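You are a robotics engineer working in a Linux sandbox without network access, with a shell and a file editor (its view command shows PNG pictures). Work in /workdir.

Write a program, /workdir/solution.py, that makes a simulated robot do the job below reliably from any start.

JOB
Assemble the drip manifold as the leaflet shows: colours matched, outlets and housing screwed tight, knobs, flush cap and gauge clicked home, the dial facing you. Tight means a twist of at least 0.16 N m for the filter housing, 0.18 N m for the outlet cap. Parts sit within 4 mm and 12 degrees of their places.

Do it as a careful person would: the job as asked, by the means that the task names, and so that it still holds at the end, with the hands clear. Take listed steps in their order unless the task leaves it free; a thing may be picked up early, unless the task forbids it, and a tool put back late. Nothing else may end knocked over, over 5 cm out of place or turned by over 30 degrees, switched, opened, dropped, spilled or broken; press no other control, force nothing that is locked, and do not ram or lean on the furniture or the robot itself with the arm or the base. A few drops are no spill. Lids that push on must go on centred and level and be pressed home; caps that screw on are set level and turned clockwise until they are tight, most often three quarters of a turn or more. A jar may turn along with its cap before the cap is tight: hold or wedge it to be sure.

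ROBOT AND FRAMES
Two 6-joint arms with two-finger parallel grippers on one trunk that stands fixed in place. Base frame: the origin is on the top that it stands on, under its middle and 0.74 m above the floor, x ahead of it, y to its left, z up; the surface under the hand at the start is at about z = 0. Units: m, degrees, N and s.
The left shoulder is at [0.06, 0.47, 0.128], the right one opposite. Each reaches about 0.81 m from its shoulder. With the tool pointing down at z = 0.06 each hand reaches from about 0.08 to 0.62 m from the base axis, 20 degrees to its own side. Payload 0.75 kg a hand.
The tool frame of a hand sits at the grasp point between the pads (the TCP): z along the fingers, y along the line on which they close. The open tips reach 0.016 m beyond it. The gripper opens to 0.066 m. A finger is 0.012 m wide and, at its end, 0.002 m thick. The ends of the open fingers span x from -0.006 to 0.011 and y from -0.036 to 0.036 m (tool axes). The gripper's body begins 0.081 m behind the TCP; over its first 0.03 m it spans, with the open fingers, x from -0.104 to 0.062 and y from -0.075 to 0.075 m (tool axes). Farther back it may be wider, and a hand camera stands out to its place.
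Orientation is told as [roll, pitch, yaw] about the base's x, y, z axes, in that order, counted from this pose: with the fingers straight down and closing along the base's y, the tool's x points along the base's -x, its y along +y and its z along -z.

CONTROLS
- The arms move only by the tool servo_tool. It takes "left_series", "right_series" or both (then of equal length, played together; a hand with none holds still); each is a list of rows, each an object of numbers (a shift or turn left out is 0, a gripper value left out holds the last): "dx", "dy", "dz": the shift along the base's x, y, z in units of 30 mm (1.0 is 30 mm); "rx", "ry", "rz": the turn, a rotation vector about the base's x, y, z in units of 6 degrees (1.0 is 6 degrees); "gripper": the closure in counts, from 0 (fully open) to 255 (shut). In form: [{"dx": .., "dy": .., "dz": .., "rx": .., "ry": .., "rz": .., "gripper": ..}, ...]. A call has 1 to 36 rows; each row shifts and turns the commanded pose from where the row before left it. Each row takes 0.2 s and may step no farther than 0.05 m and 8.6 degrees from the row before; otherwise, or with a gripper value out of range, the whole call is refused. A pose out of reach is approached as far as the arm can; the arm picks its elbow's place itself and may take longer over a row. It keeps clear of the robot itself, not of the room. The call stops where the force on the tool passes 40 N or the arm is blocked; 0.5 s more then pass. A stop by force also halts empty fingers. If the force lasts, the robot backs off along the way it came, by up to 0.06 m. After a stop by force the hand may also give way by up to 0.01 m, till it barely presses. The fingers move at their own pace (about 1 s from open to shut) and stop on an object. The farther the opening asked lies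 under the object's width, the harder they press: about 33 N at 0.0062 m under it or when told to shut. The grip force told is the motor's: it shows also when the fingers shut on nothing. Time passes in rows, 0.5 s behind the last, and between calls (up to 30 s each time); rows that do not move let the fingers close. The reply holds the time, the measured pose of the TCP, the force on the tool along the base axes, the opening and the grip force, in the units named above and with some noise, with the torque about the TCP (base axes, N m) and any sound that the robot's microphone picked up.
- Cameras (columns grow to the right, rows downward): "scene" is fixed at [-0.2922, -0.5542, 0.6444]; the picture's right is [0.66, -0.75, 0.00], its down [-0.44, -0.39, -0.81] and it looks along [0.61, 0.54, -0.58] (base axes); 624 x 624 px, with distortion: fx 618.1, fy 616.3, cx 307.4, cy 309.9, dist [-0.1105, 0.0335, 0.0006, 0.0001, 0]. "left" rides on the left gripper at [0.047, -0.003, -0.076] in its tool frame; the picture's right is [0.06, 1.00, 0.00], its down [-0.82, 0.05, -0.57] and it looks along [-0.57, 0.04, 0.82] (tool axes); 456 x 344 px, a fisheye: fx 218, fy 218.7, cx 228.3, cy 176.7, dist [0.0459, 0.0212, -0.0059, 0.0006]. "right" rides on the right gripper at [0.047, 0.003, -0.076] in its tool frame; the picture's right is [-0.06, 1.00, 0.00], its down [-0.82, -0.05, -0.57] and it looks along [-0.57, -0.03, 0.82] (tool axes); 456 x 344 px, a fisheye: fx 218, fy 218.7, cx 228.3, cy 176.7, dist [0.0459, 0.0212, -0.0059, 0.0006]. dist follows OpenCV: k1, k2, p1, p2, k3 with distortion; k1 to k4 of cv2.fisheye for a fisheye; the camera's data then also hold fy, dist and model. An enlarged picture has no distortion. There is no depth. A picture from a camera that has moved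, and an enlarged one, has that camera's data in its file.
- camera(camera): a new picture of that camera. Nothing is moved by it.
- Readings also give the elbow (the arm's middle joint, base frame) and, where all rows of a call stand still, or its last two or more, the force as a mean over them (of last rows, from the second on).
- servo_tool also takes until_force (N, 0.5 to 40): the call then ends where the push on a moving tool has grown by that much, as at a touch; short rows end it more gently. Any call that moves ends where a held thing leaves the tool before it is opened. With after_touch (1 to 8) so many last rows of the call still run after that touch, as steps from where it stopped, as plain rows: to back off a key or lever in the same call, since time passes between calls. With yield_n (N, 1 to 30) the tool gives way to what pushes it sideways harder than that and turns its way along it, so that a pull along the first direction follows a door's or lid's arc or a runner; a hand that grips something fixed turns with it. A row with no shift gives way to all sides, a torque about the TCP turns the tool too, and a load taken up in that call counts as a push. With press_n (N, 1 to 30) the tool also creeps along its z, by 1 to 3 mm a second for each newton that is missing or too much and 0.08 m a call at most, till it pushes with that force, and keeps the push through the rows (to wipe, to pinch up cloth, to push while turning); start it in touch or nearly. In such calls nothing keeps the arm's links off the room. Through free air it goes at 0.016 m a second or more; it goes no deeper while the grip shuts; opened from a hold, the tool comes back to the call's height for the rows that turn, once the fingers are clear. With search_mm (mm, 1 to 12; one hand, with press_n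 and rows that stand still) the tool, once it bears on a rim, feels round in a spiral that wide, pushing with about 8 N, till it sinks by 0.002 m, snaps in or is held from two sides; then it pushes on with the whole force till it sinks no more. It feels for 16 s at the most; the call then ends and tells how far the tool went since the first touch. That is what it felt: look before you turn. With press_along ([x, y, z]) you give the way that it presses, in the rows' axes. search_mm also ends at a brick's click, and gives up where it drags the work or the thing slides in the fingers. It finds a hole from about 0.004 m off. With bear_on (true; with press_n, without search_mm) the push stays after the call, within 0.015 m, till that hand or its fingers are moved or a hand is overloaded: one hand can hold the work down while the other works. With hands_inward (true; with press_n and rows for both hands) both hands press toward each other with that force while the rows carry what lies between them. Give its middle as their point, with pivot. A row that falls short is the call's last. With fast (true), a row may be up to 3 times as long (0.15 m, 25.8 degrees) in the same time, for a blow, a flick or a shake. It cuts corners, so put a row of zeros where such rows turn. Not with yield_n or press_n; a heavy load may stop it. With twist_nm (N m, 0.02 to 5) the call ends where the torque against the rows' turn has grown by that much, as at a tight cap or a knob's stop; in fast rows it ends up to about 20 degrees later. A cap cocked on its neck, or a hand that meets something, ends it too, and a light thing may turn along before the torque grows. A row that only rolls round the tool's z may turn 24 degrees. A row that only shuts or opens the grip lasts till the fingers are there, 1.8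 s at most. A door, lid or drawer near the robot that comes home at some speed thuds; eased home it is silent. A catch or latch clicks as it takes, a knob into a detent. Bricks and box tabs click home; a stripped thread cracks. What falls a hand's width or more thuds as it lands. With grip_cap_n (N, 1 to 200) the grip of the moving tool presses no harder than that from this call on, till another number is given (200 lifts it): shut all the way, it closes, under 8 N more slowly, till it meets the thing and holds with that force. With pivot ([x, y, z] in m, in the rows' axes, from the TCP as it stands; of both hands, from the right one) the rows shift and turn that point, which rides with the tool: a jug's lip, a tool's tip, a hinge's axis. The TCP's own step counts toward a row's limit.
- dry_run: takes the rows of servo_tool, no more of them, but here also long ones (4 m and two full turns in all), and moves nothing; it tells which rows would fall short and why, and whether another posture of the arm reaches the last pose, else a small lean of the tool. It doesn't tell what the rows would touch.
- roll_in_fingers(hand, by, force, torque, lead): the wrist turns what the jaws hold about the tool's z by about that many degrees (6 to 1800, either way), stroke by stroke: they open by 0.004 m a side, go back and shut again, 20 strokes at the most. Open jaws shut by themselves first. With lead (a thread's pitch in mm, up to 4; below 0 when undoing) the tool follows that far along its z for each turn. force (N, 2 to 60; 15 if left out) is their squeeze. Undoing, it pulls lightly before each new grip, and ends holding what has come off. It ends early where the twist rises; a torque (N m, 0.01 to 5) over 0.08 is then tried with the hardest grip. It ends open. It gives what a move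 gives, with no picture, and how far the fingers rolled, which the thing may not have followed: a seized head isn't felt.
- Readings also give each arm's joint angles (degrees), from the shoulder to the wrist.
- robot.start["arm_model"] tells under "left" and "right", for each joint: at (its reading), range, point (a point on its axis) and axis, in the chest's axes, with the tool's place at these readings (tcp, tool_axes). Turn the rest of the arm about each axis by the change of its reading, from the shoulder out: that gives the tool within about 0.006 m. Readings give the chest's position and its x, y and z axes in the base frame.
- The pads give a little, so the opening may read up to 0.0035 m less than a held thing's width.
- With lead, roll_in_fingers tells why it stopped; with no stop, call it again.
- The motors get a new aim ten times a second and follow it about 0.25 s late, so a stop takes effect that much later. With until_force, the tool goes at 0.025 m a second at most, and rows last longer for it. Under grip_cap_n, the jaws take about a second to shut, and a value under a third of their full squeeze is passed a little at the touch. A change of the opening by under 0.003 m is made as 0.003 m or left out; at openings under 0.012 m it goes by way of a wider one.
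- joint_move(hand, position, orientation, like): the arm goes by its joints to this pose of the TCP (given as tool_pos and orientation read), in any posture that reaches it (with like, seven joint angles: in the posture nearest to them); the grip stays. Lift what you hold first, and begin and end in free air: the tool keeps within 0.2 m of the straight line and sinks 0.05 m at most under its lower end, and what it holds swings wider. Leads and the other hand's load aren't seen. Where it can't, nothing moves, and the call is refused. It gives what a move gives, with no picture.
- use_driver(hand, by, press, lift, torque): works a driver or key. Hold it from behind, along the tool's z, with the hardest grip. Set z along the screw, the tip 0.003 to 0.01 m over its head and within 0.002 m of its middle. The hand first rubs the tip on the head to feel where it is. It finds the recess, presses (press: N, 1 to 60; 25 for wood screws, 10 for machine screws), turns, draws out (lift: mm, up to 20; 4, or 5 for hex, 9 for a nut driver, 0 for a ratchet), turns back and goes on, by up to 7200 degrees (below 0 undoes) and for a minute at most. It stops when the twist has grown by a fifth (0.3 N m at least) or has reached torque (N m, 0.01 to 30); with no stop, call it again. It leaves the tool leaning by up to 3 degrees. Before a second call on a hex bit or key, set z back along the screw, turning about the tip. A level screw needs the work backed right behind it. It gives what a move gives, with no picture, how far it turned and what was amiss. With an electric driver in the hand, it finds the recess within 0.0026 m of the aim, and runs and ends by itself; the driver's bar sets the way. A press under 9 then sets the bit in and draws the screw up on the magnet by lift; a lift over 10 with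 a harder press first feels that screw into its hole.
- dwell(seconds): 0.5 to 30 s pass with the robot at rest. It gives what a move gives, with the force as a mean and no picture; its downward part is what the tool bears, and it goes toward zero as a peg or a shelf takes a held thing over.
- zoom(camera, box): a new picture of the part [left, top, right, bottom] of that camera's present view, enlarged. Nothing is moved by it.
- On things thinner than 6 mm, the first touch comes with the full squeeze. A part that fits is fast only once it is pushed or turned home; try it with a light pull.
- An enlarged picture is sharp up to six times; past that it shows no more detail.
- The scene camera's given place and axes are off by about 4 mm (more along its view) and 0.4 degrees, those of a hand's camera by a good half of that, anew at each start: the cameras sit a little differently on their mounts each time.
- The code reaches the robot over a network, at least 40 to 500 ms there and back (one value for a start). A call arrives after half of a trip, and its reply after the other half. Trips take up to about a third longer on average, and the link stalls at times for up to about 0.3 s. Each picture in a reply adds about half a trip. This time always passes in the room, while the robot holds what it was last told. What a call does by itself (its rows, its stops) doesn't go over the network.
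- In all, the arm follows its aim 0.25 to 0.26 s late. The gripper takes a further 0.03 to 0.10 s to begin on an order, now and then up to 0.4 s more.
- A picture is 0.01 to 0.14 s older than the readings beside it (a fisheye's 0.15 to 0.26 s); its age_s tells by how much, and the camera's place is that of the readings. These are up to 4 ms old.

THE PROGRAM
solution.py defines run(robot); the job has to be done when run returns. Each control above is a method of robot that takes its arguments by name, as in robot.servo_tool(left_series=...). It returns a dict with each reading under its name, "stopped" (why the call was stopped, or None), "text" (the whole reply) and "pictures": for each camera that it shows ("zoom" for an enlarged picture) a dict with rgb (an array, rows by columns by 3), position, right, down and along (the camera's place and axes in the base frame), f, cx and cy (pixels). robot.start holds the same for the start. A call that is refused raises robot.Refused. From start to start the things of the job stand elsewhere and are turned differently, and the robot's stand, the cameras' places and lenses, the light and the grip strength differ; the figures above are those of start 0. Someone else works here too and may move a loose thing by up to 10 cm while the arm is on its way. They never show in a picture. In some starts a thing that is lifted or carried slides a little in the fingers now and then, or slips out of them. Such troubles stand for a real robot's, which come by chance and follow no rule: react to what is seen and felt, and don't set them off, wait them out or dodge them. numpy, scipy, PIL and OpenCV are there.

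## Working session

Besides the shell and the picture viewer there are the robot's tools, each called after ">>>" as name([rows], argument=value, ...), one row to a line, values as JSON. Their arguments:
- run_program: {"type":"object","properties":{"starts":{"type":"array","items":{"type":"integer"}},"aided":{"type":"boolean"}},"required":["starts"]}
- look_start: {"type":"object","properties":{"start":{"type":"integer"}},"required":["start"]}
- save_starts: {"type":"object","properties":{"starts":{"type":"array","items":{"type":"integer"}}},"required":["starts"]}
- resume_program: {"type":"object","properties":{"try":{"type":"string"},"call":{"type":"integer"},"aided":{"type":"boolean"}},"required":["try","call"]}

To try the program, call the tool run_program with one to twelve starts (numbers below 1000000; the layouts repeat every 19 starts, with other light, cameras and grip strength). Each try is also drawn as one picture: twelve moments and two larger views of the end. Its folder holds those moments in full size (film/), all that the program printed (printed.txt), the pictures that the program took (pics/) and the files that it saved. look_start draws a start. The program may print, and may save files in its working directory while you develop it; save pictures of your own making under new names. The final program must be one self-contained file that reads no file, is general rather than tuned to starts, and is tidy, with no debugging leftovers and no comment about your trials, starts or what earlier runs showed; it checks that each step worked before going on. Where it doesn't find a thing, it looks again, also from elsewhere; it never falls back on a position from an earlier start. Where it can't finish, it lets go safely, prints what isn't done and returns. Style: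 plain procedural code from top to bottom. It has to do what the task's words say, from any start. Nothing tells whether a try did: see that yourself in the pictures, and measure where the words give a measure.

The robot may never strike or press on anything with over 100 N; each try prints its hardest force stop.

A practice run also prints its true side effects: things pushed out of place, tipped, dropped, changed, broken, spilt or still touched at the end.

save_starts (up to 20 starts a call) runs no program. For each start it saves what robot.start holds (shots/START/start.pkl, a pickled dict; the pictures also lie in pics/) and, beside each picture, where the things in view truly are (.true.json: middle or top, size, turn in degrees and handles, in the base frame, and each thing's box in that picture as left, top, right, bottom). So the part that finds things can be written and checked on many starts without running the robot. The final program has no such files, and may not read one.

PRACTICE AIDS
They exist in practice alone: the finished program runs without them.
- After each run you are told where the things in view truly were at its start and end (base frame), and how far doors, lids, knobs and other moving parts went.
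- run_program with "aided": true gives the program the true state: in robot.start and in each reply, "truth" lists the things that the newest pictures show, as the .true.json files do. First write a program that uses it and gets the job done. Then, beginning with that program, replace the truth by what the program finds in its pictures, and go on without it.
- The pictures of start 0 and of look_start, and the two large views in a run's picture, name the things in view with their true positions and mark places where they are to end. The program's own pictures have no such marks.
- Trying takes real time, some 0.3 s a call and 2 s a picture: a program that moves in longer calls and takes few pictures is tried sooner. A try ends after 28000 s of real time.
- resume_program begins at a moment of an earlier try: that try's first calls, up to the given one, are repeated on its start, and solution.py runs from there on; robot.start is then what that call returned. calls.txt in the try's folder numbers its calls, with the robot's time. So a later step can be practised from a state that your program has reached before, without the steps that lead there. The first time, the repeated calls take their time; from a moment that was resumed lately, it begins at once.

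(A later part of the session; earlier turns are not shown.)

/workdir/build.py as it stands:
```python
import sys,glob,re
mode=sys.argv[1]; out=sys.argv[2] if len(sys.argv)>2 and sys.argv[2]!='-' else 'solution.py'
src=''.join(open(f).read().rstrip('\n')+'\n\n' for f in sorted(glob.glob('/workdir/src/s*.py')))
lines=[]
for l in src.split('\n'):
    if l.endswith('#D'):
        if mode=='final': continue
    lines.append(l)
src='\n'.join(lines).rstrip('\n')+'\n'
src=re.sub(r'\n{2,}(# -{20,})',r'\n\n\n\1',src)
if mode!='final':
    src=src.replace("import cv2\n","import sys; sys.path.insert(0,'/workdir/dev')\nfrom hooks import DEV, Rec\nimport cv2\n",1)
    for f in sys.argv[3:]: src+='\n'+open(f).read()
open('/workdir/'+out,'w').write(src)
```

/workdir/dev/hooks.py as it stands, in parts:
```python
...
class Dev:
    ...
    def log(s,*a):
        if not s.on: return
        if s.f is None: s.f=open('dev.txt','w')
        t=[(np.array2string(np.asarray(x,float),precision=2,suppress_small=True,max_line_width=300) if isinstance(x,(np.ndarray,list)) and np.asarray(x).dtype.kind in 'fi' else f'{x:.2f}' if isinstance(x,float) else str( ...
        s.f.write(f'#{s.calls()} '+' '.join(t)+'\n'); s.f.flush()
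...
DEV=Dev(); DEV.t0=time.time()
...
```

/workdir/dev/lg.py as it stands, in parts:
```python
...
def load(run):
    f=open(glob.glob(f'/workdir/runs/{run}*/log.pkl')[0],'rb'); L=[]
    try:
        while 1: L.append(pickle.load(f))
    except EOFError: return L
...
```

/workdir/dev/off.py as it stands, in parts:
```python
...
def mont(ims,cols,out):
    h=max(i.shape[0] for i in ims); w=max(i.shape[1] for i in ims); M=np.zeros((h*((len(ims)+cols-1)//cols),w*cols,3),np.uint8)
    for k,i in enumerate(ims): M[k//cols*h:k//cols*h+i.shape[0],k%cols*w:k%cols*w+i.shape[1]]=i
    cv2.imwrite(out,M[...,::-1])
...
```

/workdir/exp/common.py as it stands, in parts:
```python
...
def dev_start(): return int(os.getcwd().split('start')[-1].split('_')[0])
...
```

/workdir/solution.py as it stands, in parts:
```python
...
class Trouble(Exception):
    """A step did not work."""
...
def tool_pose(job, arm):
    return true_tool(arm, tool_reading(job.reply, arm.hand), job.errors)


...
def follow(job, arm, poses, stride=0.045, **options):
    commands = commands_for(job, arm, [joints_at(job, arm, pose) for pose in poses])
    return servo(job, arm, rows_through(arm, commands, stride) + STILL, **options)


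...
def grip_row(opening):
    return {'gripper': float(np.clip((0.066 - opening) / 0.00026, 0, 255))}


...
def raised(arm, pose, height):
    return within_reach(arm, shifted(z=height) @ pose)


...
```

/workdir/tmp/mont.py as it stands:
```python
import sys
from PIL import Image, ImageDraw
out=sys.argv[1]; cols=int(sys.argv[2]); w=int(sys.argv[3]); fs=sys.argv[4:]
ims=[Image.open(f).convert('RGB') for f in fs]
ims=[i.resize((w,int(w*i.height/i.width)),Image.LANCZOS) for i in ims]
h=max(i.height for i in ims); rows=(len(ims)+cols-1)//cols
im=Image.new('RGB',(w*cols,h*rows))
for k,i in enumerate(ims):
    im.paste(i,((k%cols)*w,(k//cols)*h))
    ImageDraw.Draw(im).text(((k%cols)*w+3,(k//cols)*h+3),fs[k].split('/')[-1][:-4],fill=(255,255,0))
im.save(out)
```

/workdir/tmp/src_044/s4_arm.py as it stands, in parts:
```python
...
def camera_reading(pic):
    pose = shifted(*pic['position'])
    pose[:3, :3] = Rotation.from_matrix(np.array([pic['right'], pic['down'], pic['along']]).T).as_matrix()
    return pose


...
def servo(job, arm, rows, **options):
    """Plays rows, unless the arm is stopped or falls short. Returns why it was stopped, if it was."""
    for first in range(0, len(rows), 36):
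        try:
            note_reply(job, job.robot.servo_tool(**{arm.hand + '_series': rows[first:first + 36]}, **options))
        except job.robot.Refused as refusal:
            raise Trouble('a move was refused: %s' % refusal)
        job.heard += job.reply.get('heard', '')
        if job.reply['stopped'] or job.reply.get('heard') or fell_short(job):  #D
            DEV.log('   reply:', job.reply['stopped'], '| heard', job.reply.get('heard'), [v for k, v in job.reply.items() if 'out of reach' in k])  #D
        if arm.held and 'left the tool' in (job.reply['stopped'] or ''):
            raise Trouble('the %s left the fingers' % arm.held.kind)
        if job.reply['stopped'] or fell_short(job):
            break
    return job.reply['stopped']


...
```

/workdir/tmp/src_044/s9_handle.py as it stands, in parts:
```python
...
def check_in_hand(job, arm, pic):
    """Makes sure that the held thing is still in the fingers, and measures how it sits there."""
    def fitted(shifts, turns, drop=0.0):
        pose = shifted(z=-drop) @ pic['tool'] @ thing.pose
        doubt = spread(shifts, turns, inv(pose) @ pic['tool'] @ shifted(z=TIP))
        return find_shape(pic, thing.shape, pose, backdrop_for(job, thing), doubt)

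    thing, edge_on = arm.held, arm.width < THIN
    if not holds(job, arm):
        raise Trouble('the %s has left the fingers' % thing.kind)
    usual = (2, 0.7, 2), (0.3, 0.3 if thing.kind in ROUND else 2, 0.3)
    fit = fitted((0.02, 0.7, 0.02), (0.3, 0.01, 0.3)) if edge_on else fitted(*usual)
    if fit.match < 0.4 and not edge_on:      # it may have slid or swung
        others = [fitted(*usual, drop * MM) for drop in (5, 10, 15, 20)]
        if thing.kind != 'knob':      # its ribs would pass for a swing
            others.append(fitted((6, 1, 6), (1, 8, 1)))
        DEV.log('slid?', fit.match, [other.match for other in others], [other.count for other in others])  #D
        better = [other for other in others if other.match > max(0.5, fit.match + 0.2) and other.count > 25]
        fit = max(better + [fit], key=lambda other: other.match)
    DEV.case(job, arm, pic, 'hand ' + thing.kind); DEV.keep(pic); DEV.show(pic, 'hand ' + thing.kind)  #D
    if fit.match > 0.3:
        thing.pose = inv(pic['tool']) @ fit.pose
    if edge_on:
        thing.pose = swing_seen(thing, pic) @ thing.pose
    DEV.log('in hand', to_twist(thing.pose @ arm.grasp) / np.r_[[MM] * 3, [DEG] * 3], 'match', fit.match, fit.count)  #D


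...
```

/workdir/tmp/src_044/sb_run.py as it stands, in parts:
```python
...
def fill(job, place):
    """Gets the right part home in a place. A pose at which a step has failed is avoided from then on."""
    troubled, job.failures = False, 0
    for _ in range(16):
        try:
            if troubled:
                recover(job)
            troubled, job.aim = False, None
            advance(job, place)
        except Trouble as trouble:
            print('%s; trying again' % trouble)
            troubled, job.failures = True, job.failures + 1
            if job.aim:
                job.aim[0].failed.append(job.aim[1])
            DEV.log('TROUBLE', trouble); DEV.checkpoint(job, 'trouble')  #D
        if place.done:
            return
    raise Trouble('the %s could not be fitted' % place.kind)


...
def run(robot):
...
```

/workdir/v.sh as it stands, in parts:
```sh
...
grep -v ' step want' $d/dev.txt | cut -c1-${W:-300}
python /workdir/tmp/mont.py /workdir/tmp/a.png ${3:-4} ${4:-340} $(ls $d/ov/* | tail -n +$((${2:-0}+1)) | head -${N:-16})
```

View /workdir/tmp/ins.png

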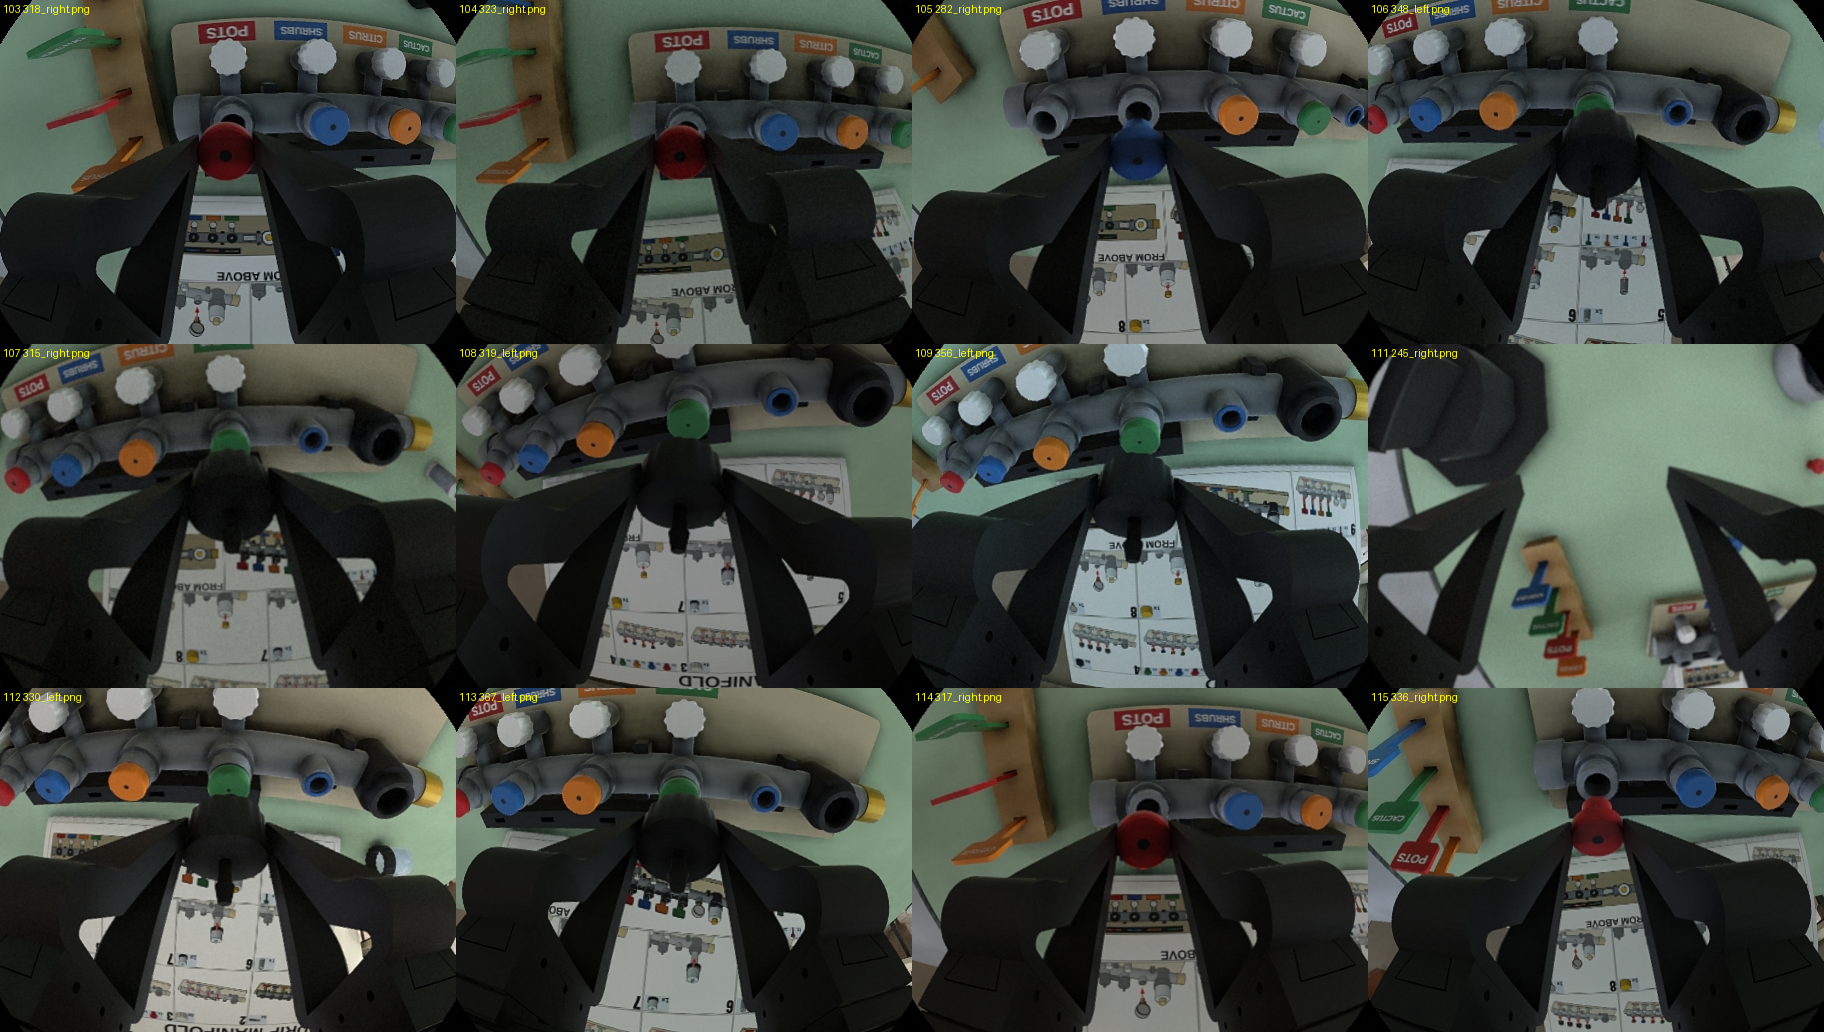

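```bash
cd /workdir; python - <<'E'
from PIL import Image, ImageDraw; import glob
def pics(s): return sorted([f for f in glob.glob(f'runs/044_start{s}/pics/*.png') if f.endswith(('left.png','right.png'))],key=lambda f:int(f.split('/')[-1].split('_')[0]))
def near(s,lo,hi): return [f for f in pics(s) if lo<=int(f.split('/')[-1].split('_')[0])<=hi]
print(near(111,300,440)); print(near(105,283,380))
E
```

```text
['runs/044_start111/pics/305_right.png', 'runs/044_start111/pics/319_right.png', 'runs/044_start111/pics/327_right.png', 'runs/044_start111/pics/345_right.png', 'runs/044_start111/pics/354_right.png', 'runs/044_start111/pics/369_left.png', 'runs/044_start111/pics/380_left.png', 'runs/044_start111/pics/393_left.png', 'runs/044_start111/pics/399_left.png', 'runs/044_start111/pics/405_left.png', 'runs/044_start111/pics/412_left.png', 'runs/044_start111/pics/419_left.png', 'runs/044_start111/pics/427_left.png', 'runs/044_start111/pics/434_left.png', 'runs/044_start111/pics/440_left.png']
['runs/044_start105/pics/298_right.png', 'runs/044_start105/pics/306_right.png', 'runs/044_start105/pics/322_left.png', 'runs/044_start105/pics/331_left.png', 'runs/044_start105/pics/345_left.png', 'runs/044_start105/pics/352_left.png', 'runs/044_start105/pics/359_left.png', 'runs/044_start105/pics/366_left.png', 'runs/044_start105/pics/374_left.png', 'runs/044_start105/pics/380_left.png']
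```

View /workdir/tmp/last.png

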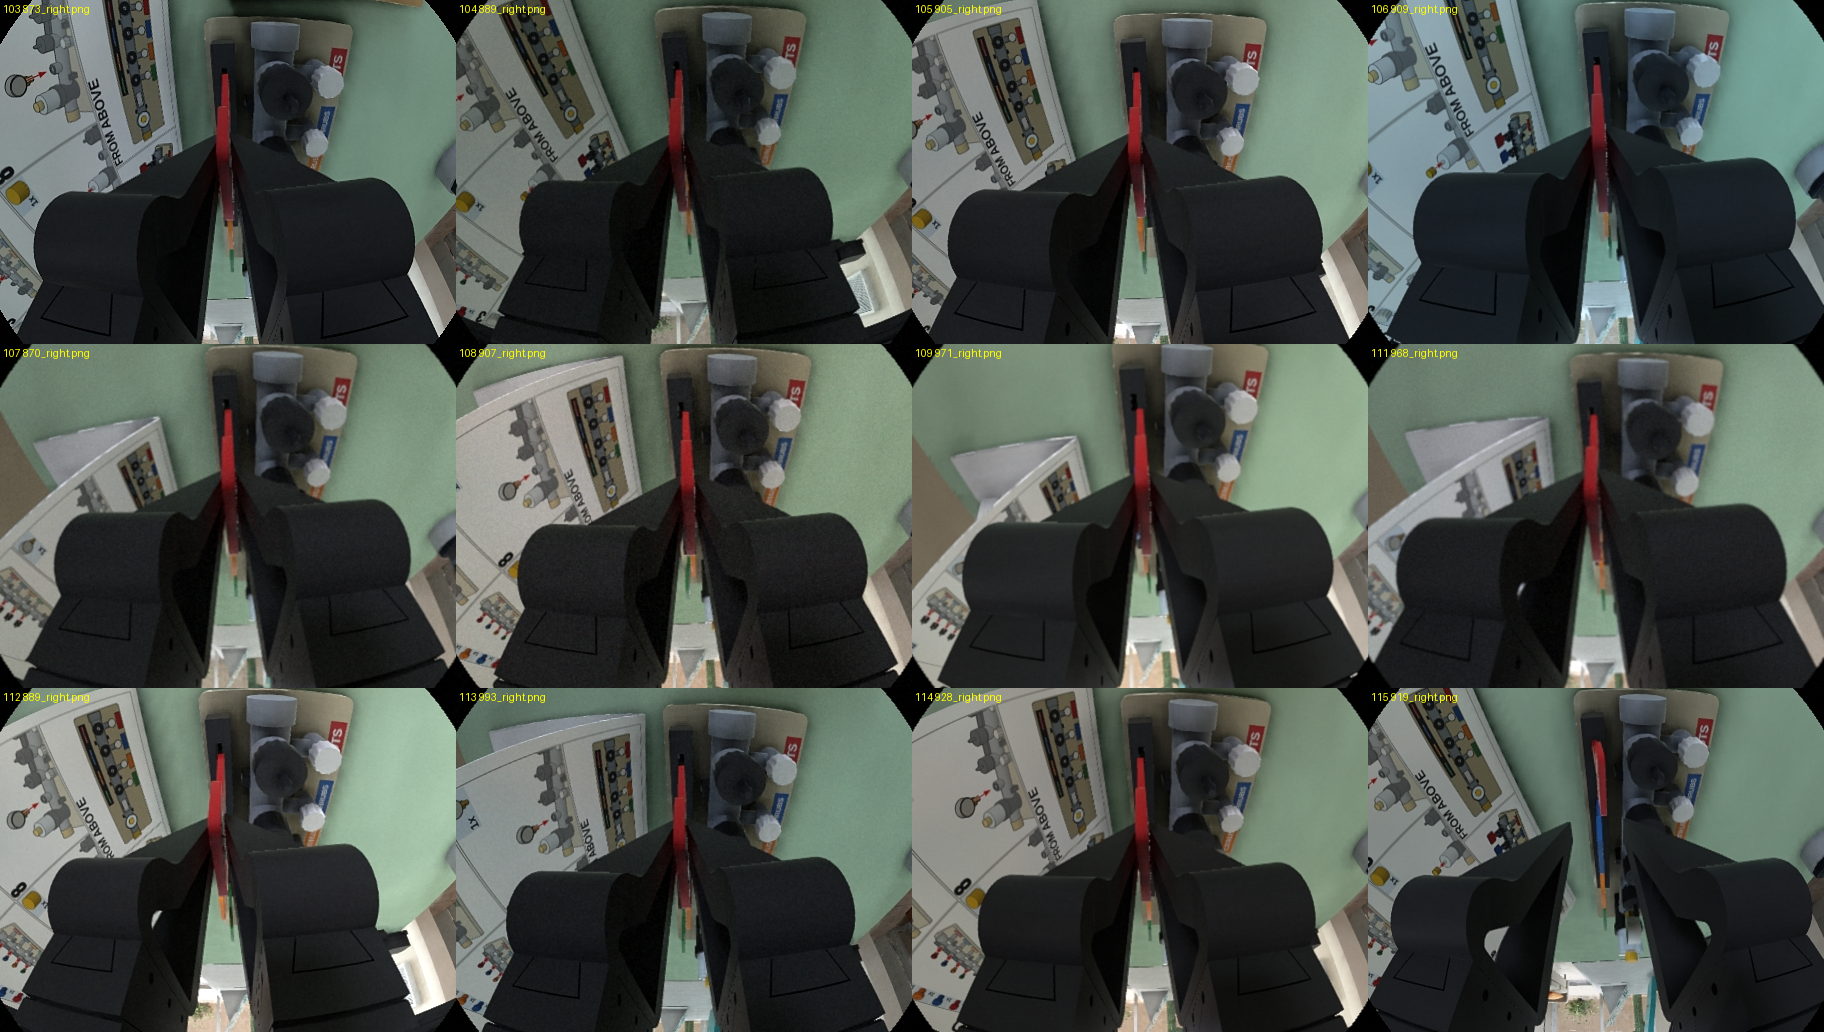

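```bash
cd /workdir; python - <<'E'
import glob, json, numpy as np, subprocess
out=['runs/044_start111/pics/380_left.png','runs/044_start105/pics/331_left.png']
# pictures taken late, looking roughly along +x with the gauge in view
for s,g in ((105,(0.45,0.074,0.103)),(108,(0.444,0.068,0.103))):
    best=[]
    for j in glob.glob(f'runs/044_start{s}/pics/*.json'):
        n=int(j.split('/')[-1].split('_')[0]); d=json.load(open(j))
        if n<790: continue
        v=np.array(g)-d['position']; r=np.linalg.norm(v); v/=r
        if v@d['along']>0.6: best.append((v[0],n,j.replace('.json','.png')))
    best.sort(reverse=True); print(best[:4]); out+=[b[2] for b in best[:3]]
subprocess.run(['python','tmp/mont.py','tmp/chk.png','4','400']+out)
E
```

```text
[(np.float64(0.6244363090719915), 804, 'runs/044_start105/pics/804_zoom.png'), (np.float64(0.40534782457675345), 802, 'runs/044_start105/pics/802_zoom.png'), (np.float64(0.40534782457675345), 801, 'runs/044_start105/pics/801_left.png'), (np.float64(0.28029969947121547), 871, 'runs/044_start105/pics/871_zoom.png')]
[(np.float64(0.580700037685801), 791, 'runs/044_start108/pics/791_zoom.png'), (np.float64(0.026893206645419016), 803, 'runs/044_start108/pics/803_zoom.png'), (np.float64(0.025176857692532733), 873, 'runs/044_start108/pics/873_zoom.png'), (np.float64(0.025175823659029303), 872, 'runs/044_start108/pics/872_right.png')]
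```

View /workdir/tmp/chk.png

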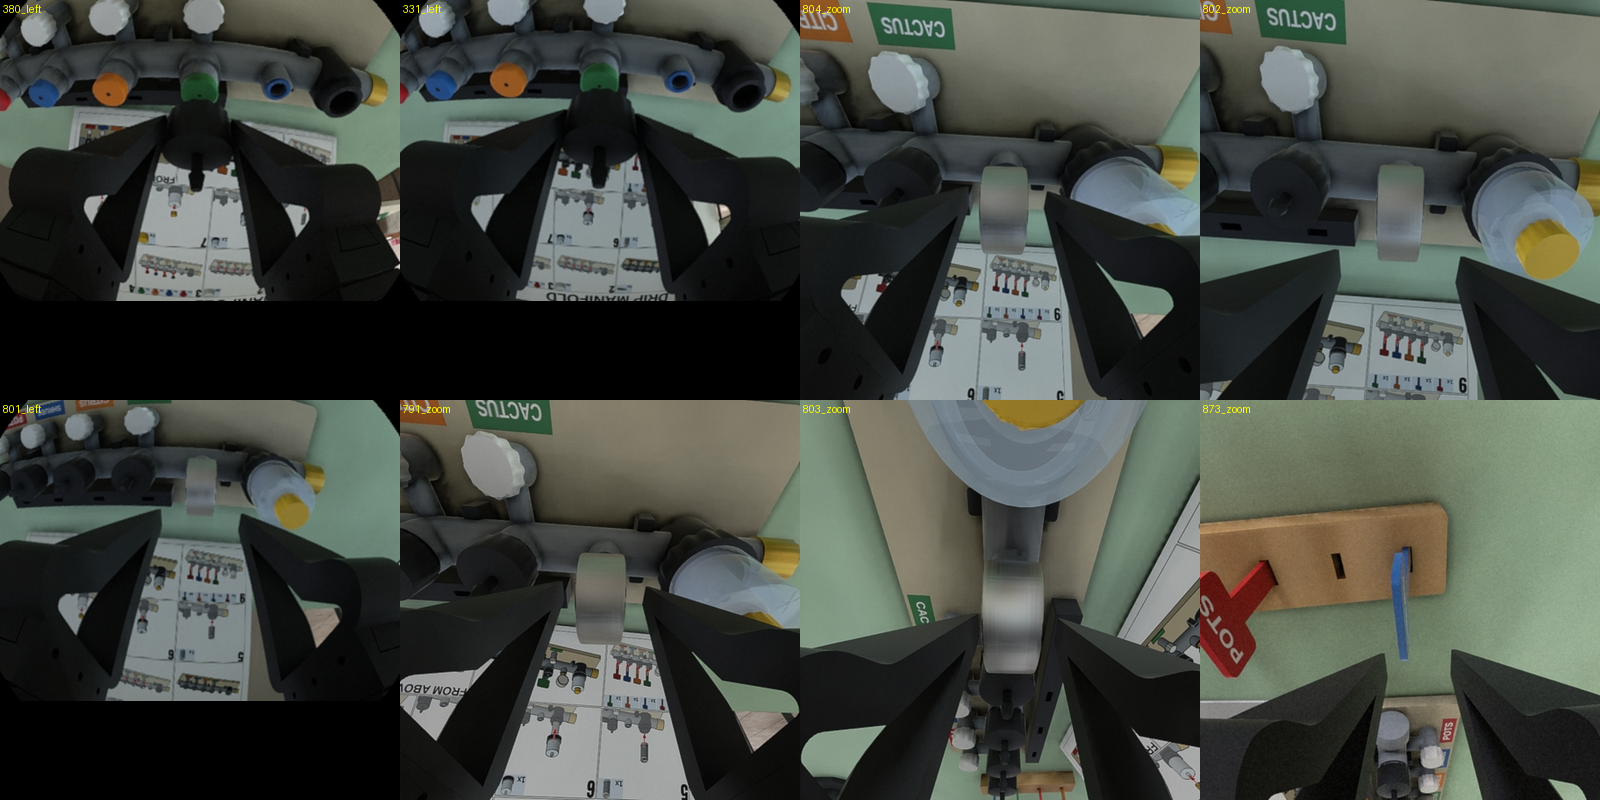

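```bash
cd /workdir; for d in runs/03[0-9]_* runs/04[0-9]_*; do p=$d/printed.txt; [ -f $p ] || continue; n=$(grep -c "left the fingers" $p); if [ $n -gt 0 ]; then echo "$d: $(grep "left the fingers" $p | sed 's/; trying again//; s/the //; s/ has left the fingers/ (seen)/; s/ left the fingers//' | tr '\n' ',') -> $(tail -1 $p | cut -c1-80)"; fi; done; echo; for d in runs/03[5-9]_* runs/04[0-9]_*; do p=$d/printed.txt; [ -f $p ] || continue; if ! grep -q "is assembled" $p; then echo "$d: $(tail -2 $p | tr '\n' ' ' | cut -c1-160)"; fi; done; ls -d runs/03[5-9]_* runs/04[0-9]_* | cut -d_ -f1 | uniq -c
```

```text
runs/032_start4: housing, -> Not done: the marker, and what comes after it.
runs/033_start31: gauge, -> Not done: blue marker, red marker.
runs/038_start51: cap, -> Not done: cap, cap, cap, cap, screen, housing, flush cap, gauge, green marker, o
runs/039_start59: gauge, -> Not done: gauge, green marker, orange marker, blue marker, red marker.
runs/044_start106: housing,gauge, -> The manifold is assembled.

runs/035_start25: 
runs/035_start27: 
runs/035_start30: 
runs/036_start35: Giving up: the housing could not be fitted. Not done: housing, flush cap, gauge, green marker, orange marker, blue marker, red marker. 
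runs/036_start37: Giving up: the gauge could not be fitted. Not done: gauge, green marker, orange marker, blue marker, red marker. 
runs/036_start38: Giving up: the housing could not be fitted. Not done: housing, flush cap, gauge, green marker, orange marker, blue marker, red marker. 
runs/037_start0: every row is in reach 900 433.28288555145264 
runs/037_start1: every row is in reach 900 280.94187903404236 
runs/038_start51: Giving up: the cap could not be fitted. Not done: cap, cap, cap, cap, screen, housing, flush cap, gauge, green marker, orange marker, blue marker, red marker. 
runs/038_start54: Giving up: the housing could not be fitted. Not done: housing, flush cap, gauge, green marker, orange marker, blue marker, red marker. 
runs/039_start59: Giving up: the gauge could not be fitted. Not done: gauge, green marker, orange marker, blue marker, red marker. 
runs/040_start59: the gauge stood on its rim; trying again 
runs/041_start76: Giving up: the knob could not be fitted. Not done: knob, green insert, orange insert, blue insert, red insert, cap, cap, cap, cap, screen, housing, flush cap, g
runs/041_start80: Giving up: the knob could not be fitted. Not done: knob, green insert, orange insert, blue insert, red insert, cap, cap, cap, cap, screen, housing, flush cap, g
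runs/041_start83: Giving up: the marker could not be fitted. Not done: orange marker, blue marker, red marker. 
runs/042_start76: the knob is not where it was; trying again [True, True, True, True] 
runs/042_start80: [True, True, True, True] 
runs/042_start86: [True, True, True, True] 
runs/042_start87: [True, True, True, True] 
runs/042_start88: the knob is not where it was; trying again [True, True, True, True] 
runs/042_start89: [True, True, True, True] 
runs/042_start90: [True, True, True, True] 
runs/042_start91: the left hand met something: stopped in row 9 (left hand): the force on the tool passed its limit at 44 N (the readings are from after the stop); the commanded 
      3 runs/035
     12 runs/036
      2 runs/037
     12 runs/038
     12 runs/039
      1 runs/040
     12 runs/041
      8 runs/042
     12 runs/043
     12 runs/044
```

```bash
cd /workdir; for d in 032_start4 033_start31 038_start51 039_start59; do echo "== $d"; grep -v "things\|board " runs/$d/dev.txt | grep -B5 -A3 "TROUBLE.*left the fingers" | cut -c1-210; done; cat exp/common.py; cat dev/hooks.py | head -90
```

```text
== 032_start4
#561 look 0.60 miss [  5.94  -1.52 -58.16] [-0.5  -0.33 -0.6 ]
#563 look 0.57 miss [-2.02  2.26 -1.34] [ 0.32  0.19 -0.46]
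#565 look 0.61 miss [-0.35 -1.19  0.65] [0.14 0.15 0.26]
#566 shut t 1040.80 F [ 0.97 -1.46  3.96] T [-0.12 -0.3   0.04] open 44.90 32.80
#567    reply: stopped in row 6 (left hand): the held thing left the tool; the commanded pose is now the measured one | heard None
#567 TROUBLE the housing left the fingers
#567 CHECKPOINT trouble t 1750 cpu 35
#573 TAKE None housing left [0.35 0.39 0.03] cost 22.61 tilts 43.50 52.50 room 12.00 t 1051.20
#576 look 0.61 miss [  0.61   3.58 -57.92] [-0.17 -0.31 -2.99]
== 033_start31
#711 TAKE None gauge left [0.28 0.36 0.01] cost 20.78 tilts 45.00 45.00 room 9.91 t 1312.80
#714 look 0.90 miss [  3.51  -0.25 -60.04] [ 0.27 -0.33  0.35]
#716 look 0.83 miss [-0.62  1.07 -0.59] [0.61 0.44 0.09]
#717 shut t 1321.20 F [ 3.17 -4.46  8.04] T [-0.08  0.05  0.14] open 42.80 28.90
#718    reply: stopped in row 6 (left hand): the held thing left the tool; the commanded pose is now the measured one | heard None
#718 TROUBLE the gauge left the fingers
#718 CHECKPOINT trouble t 2788 cpu 66
#722 TAKE None gauge left [0.3  0.35 0.01] cost 20.81 tilts 45.00 45.00 room 9.91 t 1331.60
#725 look 0.97 miss [  2.74   0.39 -60.21] [ 0.46 -1.    1.26]
== 038_start51
#333 stroke 90.29 total 1072.51 [ 0.05  0.15 -0.31]  t 569.20 F [-19.17  16.78  -0.2 ] T [-0.12 -0.63  0.13] open 33.30 33.50
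#337 regrip [ 4.5  -1.4   2.36] [ 1.71 -0.18  0.  ]
#338 regrip [ 1.26 -0.19  3.45] [-0.11 -0.    0.05]
#339 shut t 578.50 F [-3.36  2.59  3.08] T [0.29 0.29 0.23] open 33.80 32.40
#340    reply: stopped in row 8 (left hand): the held thing left the tool; the commanded pose is now the measured one | heard None []
#340 TROUBLE the cap left the fingers
#340 CHECKPOINT trouble t 733 cpu 48
#342 TAKE None cap left [ 0.28 -0.01 -0.  ] cost 10.70 tilts 22.50 22.50 room 9.45 t 585.00
#345 look 0.72 likeness 0.96 1.00
== 039_start59
#689 miss [ -2.43  -2.59 -57.91] [-0.93  0.55  0.17]
#691 look 0.98 likeness 0.90 1.00
#691 miss [ 1.19 -0.78 -1.29] [-0.05  0.19 -0.01]
#692 shut t 1392.60 F [ 1.57 -0.16  8.67] T [ 0.18  0.17 -0.14] open 42.50 32.90
#693    reply: stopped in row 6 (left hand): the held thing left the tool; the commanded pose is now the measured one | heard None []
#693 TROUBLE the gauge left the fingers
#693 CHECKPOINT trouble t 1678 cpu 56
#699 TAKE None gauge left [0.2  0.08 0.01] cost 21.01 tilts 45.00 45.00 room 9.91 t 1407.00
#702 gauge flipped False
import pickle, json, glob, os
DEV.Solid=Solid; DEV.Record=Record
def dev_start(): return int(os.getcwd().split('start')[-1].split('_')[0])
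def dev_resume(robot,run,call):
    job=Record(**pickle.load(open(glob.glob(f'/workdir/runs/{run:03d}_start{dev_start()}/cp/{call}.pkl')[0],'rb'))); job.robot=Rec(robot,call); return job
def upgrade(job):
    if hasattr(job,'manifold'): job.board.shape=job.manifold; job.board.base=None; job.lost=False; del job.manifold
    for t in job.things: t.shape=part_shape(t.kind,t.colour); vars(t).setdefault('flipped',False)
    for a in job.arms: vars(a).setdefault('failed',[])
    for k,v in dict(aim=None,failures=0,rack_spot=next((t.pose[:3,3] for t in job.things if t.kind=='rack'),np.zeros(3))).items(): vars(job).setdefault(k,v)
    return job
def dev_go(robot,run,call):
    job=upgrade(dev_resume(robot,run,call)); new=leaflet_steps(job)
    for p,q in zip(job.places,new):
        q.done,q.thing,q.turned=p.done,p.thing,p.turned
        if p.thing and p.thing.base is job.board: q.frame=p.thing.pose=moved_to(p.frame,q.frame[:3,3])
    job.places=new
    for t in job.things:
        if t.kind=='marker' and t.base and t.base.__dict__.get('kind')=='rack': t.pose=min(RACK_SLOTS,key=lambda x:abs(x[0,3]-t.pose[0,3]))@LEANS[0]
    return job

def work(job):
    try:
        for k,place in enumerate(job.places):
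            if not place.done:
                DEV.checkpoint(job,'STEP %d %s'%(k,place.kind)); fill(job,place)
    except Trouble as trouble: print('Giving up',trouble)
    stand_back(job)
import pickle, numpy as np, cv2, time, os
def mk(*a): return DEV.Solid(*a)
def mr(): return DEV.Record()
class P(pickle.Pickler):
    def reducer_override(s,o): return (mk,tuple(o)) if type(o).__name__=='Solid' else (mr,(),vars(o)) if type(o).__name__=='Record' else NotImplemented
class Dev:
    n=0; on=False; last=None; ims=[]; f=None; rob=None; k=0
    def log(s,*a):
        if not s.on: return
        if s.f is None: s.f=open('dev.txt','w')
        t=[(np.array2string(np.asarray(x,float),precision=2,suppress_small=True,max_line_width=300) if isinstance(x,(np.ndarray,list)) and np.asarray(x).dtype.kind in 'fi' else f'{x:.2f}' if isinstance(x,float) else str(x)) for x in a]
        s.f.write(f'#{s.calls()} '+' '.join(t)+'\n'); s.f.flush()
    def things(s,job): s.log('things',' '.join(f"{t.colour or ''} {t.kind}{t.pose[:2,3].round(2)}/{np.degrees(np.arccos(np.clip(t.pose[2,2],-1,1))):.0f}/{t.trust:.2f}" for t in job.things if not t.base))
    def state(s,job,arm,tag,*a):
        r=job.reply; h=arm.hand; s.log(tag,*a,'t',r['clock'],'F',np.array(r.get(h+'_mean force',r[h+'_ft_force'])),'T',np.array(r[h+'_wrist_torque']),'open',r[h+'_opening']*1e3,r[h+'_grip_force'])
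    def calls(s): return s.n
    def overlay(s,pic,uv,good): pic['_ov']=(uv,good)
    def keep(s,pic): pic.setdefault('_ovs',[]).append(pic.pop('_ov',(np.zeros((0,2)),np.zeros(0,bool))))
    def draw(s,pic):
        if '_ov' in pic: s.keep(pic)
        im=np.clip(pic['rgb'].astype(np.float32)*1.25,0,255).astype(np.uint8)
        for uv,good in pic.get('_ovs',[]):
            for p,g in zip(uv,good):
                if abs(p).max()<2000: cv2.circle(im,(int(round(p[0])),int(round(p[1]))),0 if g else 1,(0,255,0) if g else (255,0,255),-1)
        return im
    def show(s,pic,tag):
        if not s.on: return
        os.makedirs('ov',exist_ok=True); s.k+=1
        cv2.imwrite(f'ov/{pic.get("_n",0):04d}_{tag.replace(" ","_")}.jpg',s.draw(pic)[...,::-1],[1,88])
    def case(s,job,arm,pic,tag,**kw):
        if not s.on: return
        d={k:v for k,v in vars(job).items() if k!='robot'}; p={k:v for k,v in pic.items() if k not in('rays','sorts','_ovs','_ov','hidden')}; p['soft']={}
        os.makedirs('cases',exist_ok=True); f=open(f'cases/{pic.get("_n",0):04d}_{tag.replace(" ","_")}.pkl','wb'); P(f).dump((d,arm,p,kw)); f.close()
    def checkpoint(s,job,tag):
        if not s.on: return
        d={k:v for k,v in vars(job).items() if k!='robot'}
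        os.makedirs('cp',exist_ok=True); f=open(f'cp/{s.n}.pkl','wb'); P(f).dump(d); f.close(); s.log('CHECKPOINT',tag,'t',round(time.time()-s.t0),'cpu',round(time.process_time()))
DEV=Dev(); DEV.t0=time.time()
class Rec:
    def __init__(s,robot,n=0):
        s.r=robot; s.start=robot.start; s.Refused=robot.Refused; s.f=open('log.pkl','wb'); DEV.n=n; DEV.on=True; s._w('start',{},robot.start)
    def _w(s,n,kw,r):
        r=dict(r)
        if 'pictures' in r: r['pictures']={c:{k:(v if k!='rgb' else None) for k,v in p.items()} for c,p in r['pictures'].items()}
        r.pop('scene',0); r.pop('left',0); r.pop('right',0); r.pop('zoom',0)
        pickle.dump((n,kw,r),s.f); s.f.flush()
    def __getattr__(s,n):
        fn=getattr(s.r,n)
        def g(**kw):
            try: r=fn(**kw)
            except s.Refused as e:
                DEV.log('REFUSED',n,e); raise
            DEV.n+=1; s._w(n,kw,r)
            for p in r.get('pictures',{}).values(): p['_n']=DEV.n
            return r
        return g
```

```bash
cd /workdir; cat exp/e16.py; cat > exp/e17.py <<'E'
_lift=lift; _dropped=[]
def lift(job,arm):
    k=arm.held.kind
    if k not in _dropped and not arm.held.moves:
        _dropped.append(k)
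        follow(job, arm, [raised(arm, tool_pose(job, arm), h) for h in (0.015, 0.03+0.004*(dev_start()%3))], 0.02)
        DEV.log('DROP',k)
        job.reply=job.robot.servo_tool(**{arm.hand+'_series':[grip_row(min(arm.width+0.012,0.066))]})
        try: follow(job, arm, [raised(arm, tool_pose(job, arm), h) for h in (0.02, 0.04)], 0.02)
        except Trouble: pass
        job.reply=job.robot.servo_tool(**{arm.hand+'_series':[grip_row(0)]})
        raise Trouble('the %s left the fingers' % k)
    return _lift(job,arm)
E
python build.py dev solution.py exp/common.py exp/e17.py; grep -n -A6 "^def run" solution.py | head -20
```

```text
def run(robot):
    job = new_job(robot)
    try:
        get_to_know(job)
        job.places = leaflet_steps(job)
        for k,place in enumerate(job.places[:4]):
            DEV.checkpoint(job,'STEP %d %s'%(k,place.kind)); fill(job, place)
    except Trouble as trouble:
        print('Giving up: %s.' % trouble)
    stand_back(job)
    print([p.done for p in job.places[:4]])
2174:def run(robot):
2175-    job = new_job(robot)
2176-    try:
2177-        get_to_know(job)
2178-        job.places = leaflet_steps(job)
2179-        for place in job.places:
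2180-            DEV.checkpoint(job, 'STEP %d %s' % ([other is place for other in job.places].index(True), place.kind))  #D
```

```bash
cd /workdir; grep -n "Rec(" solution.py
```

```text
1939:    robot = Rec(robot)  #D
2195:    job=Record(**pickle.load(open(glob.glob(f'/workdir/runs/{run:03d}_start{dev_start()}/cp/{call}.pkl')[0],'rb'))); job.robot=Rec(robot,call); return job
```

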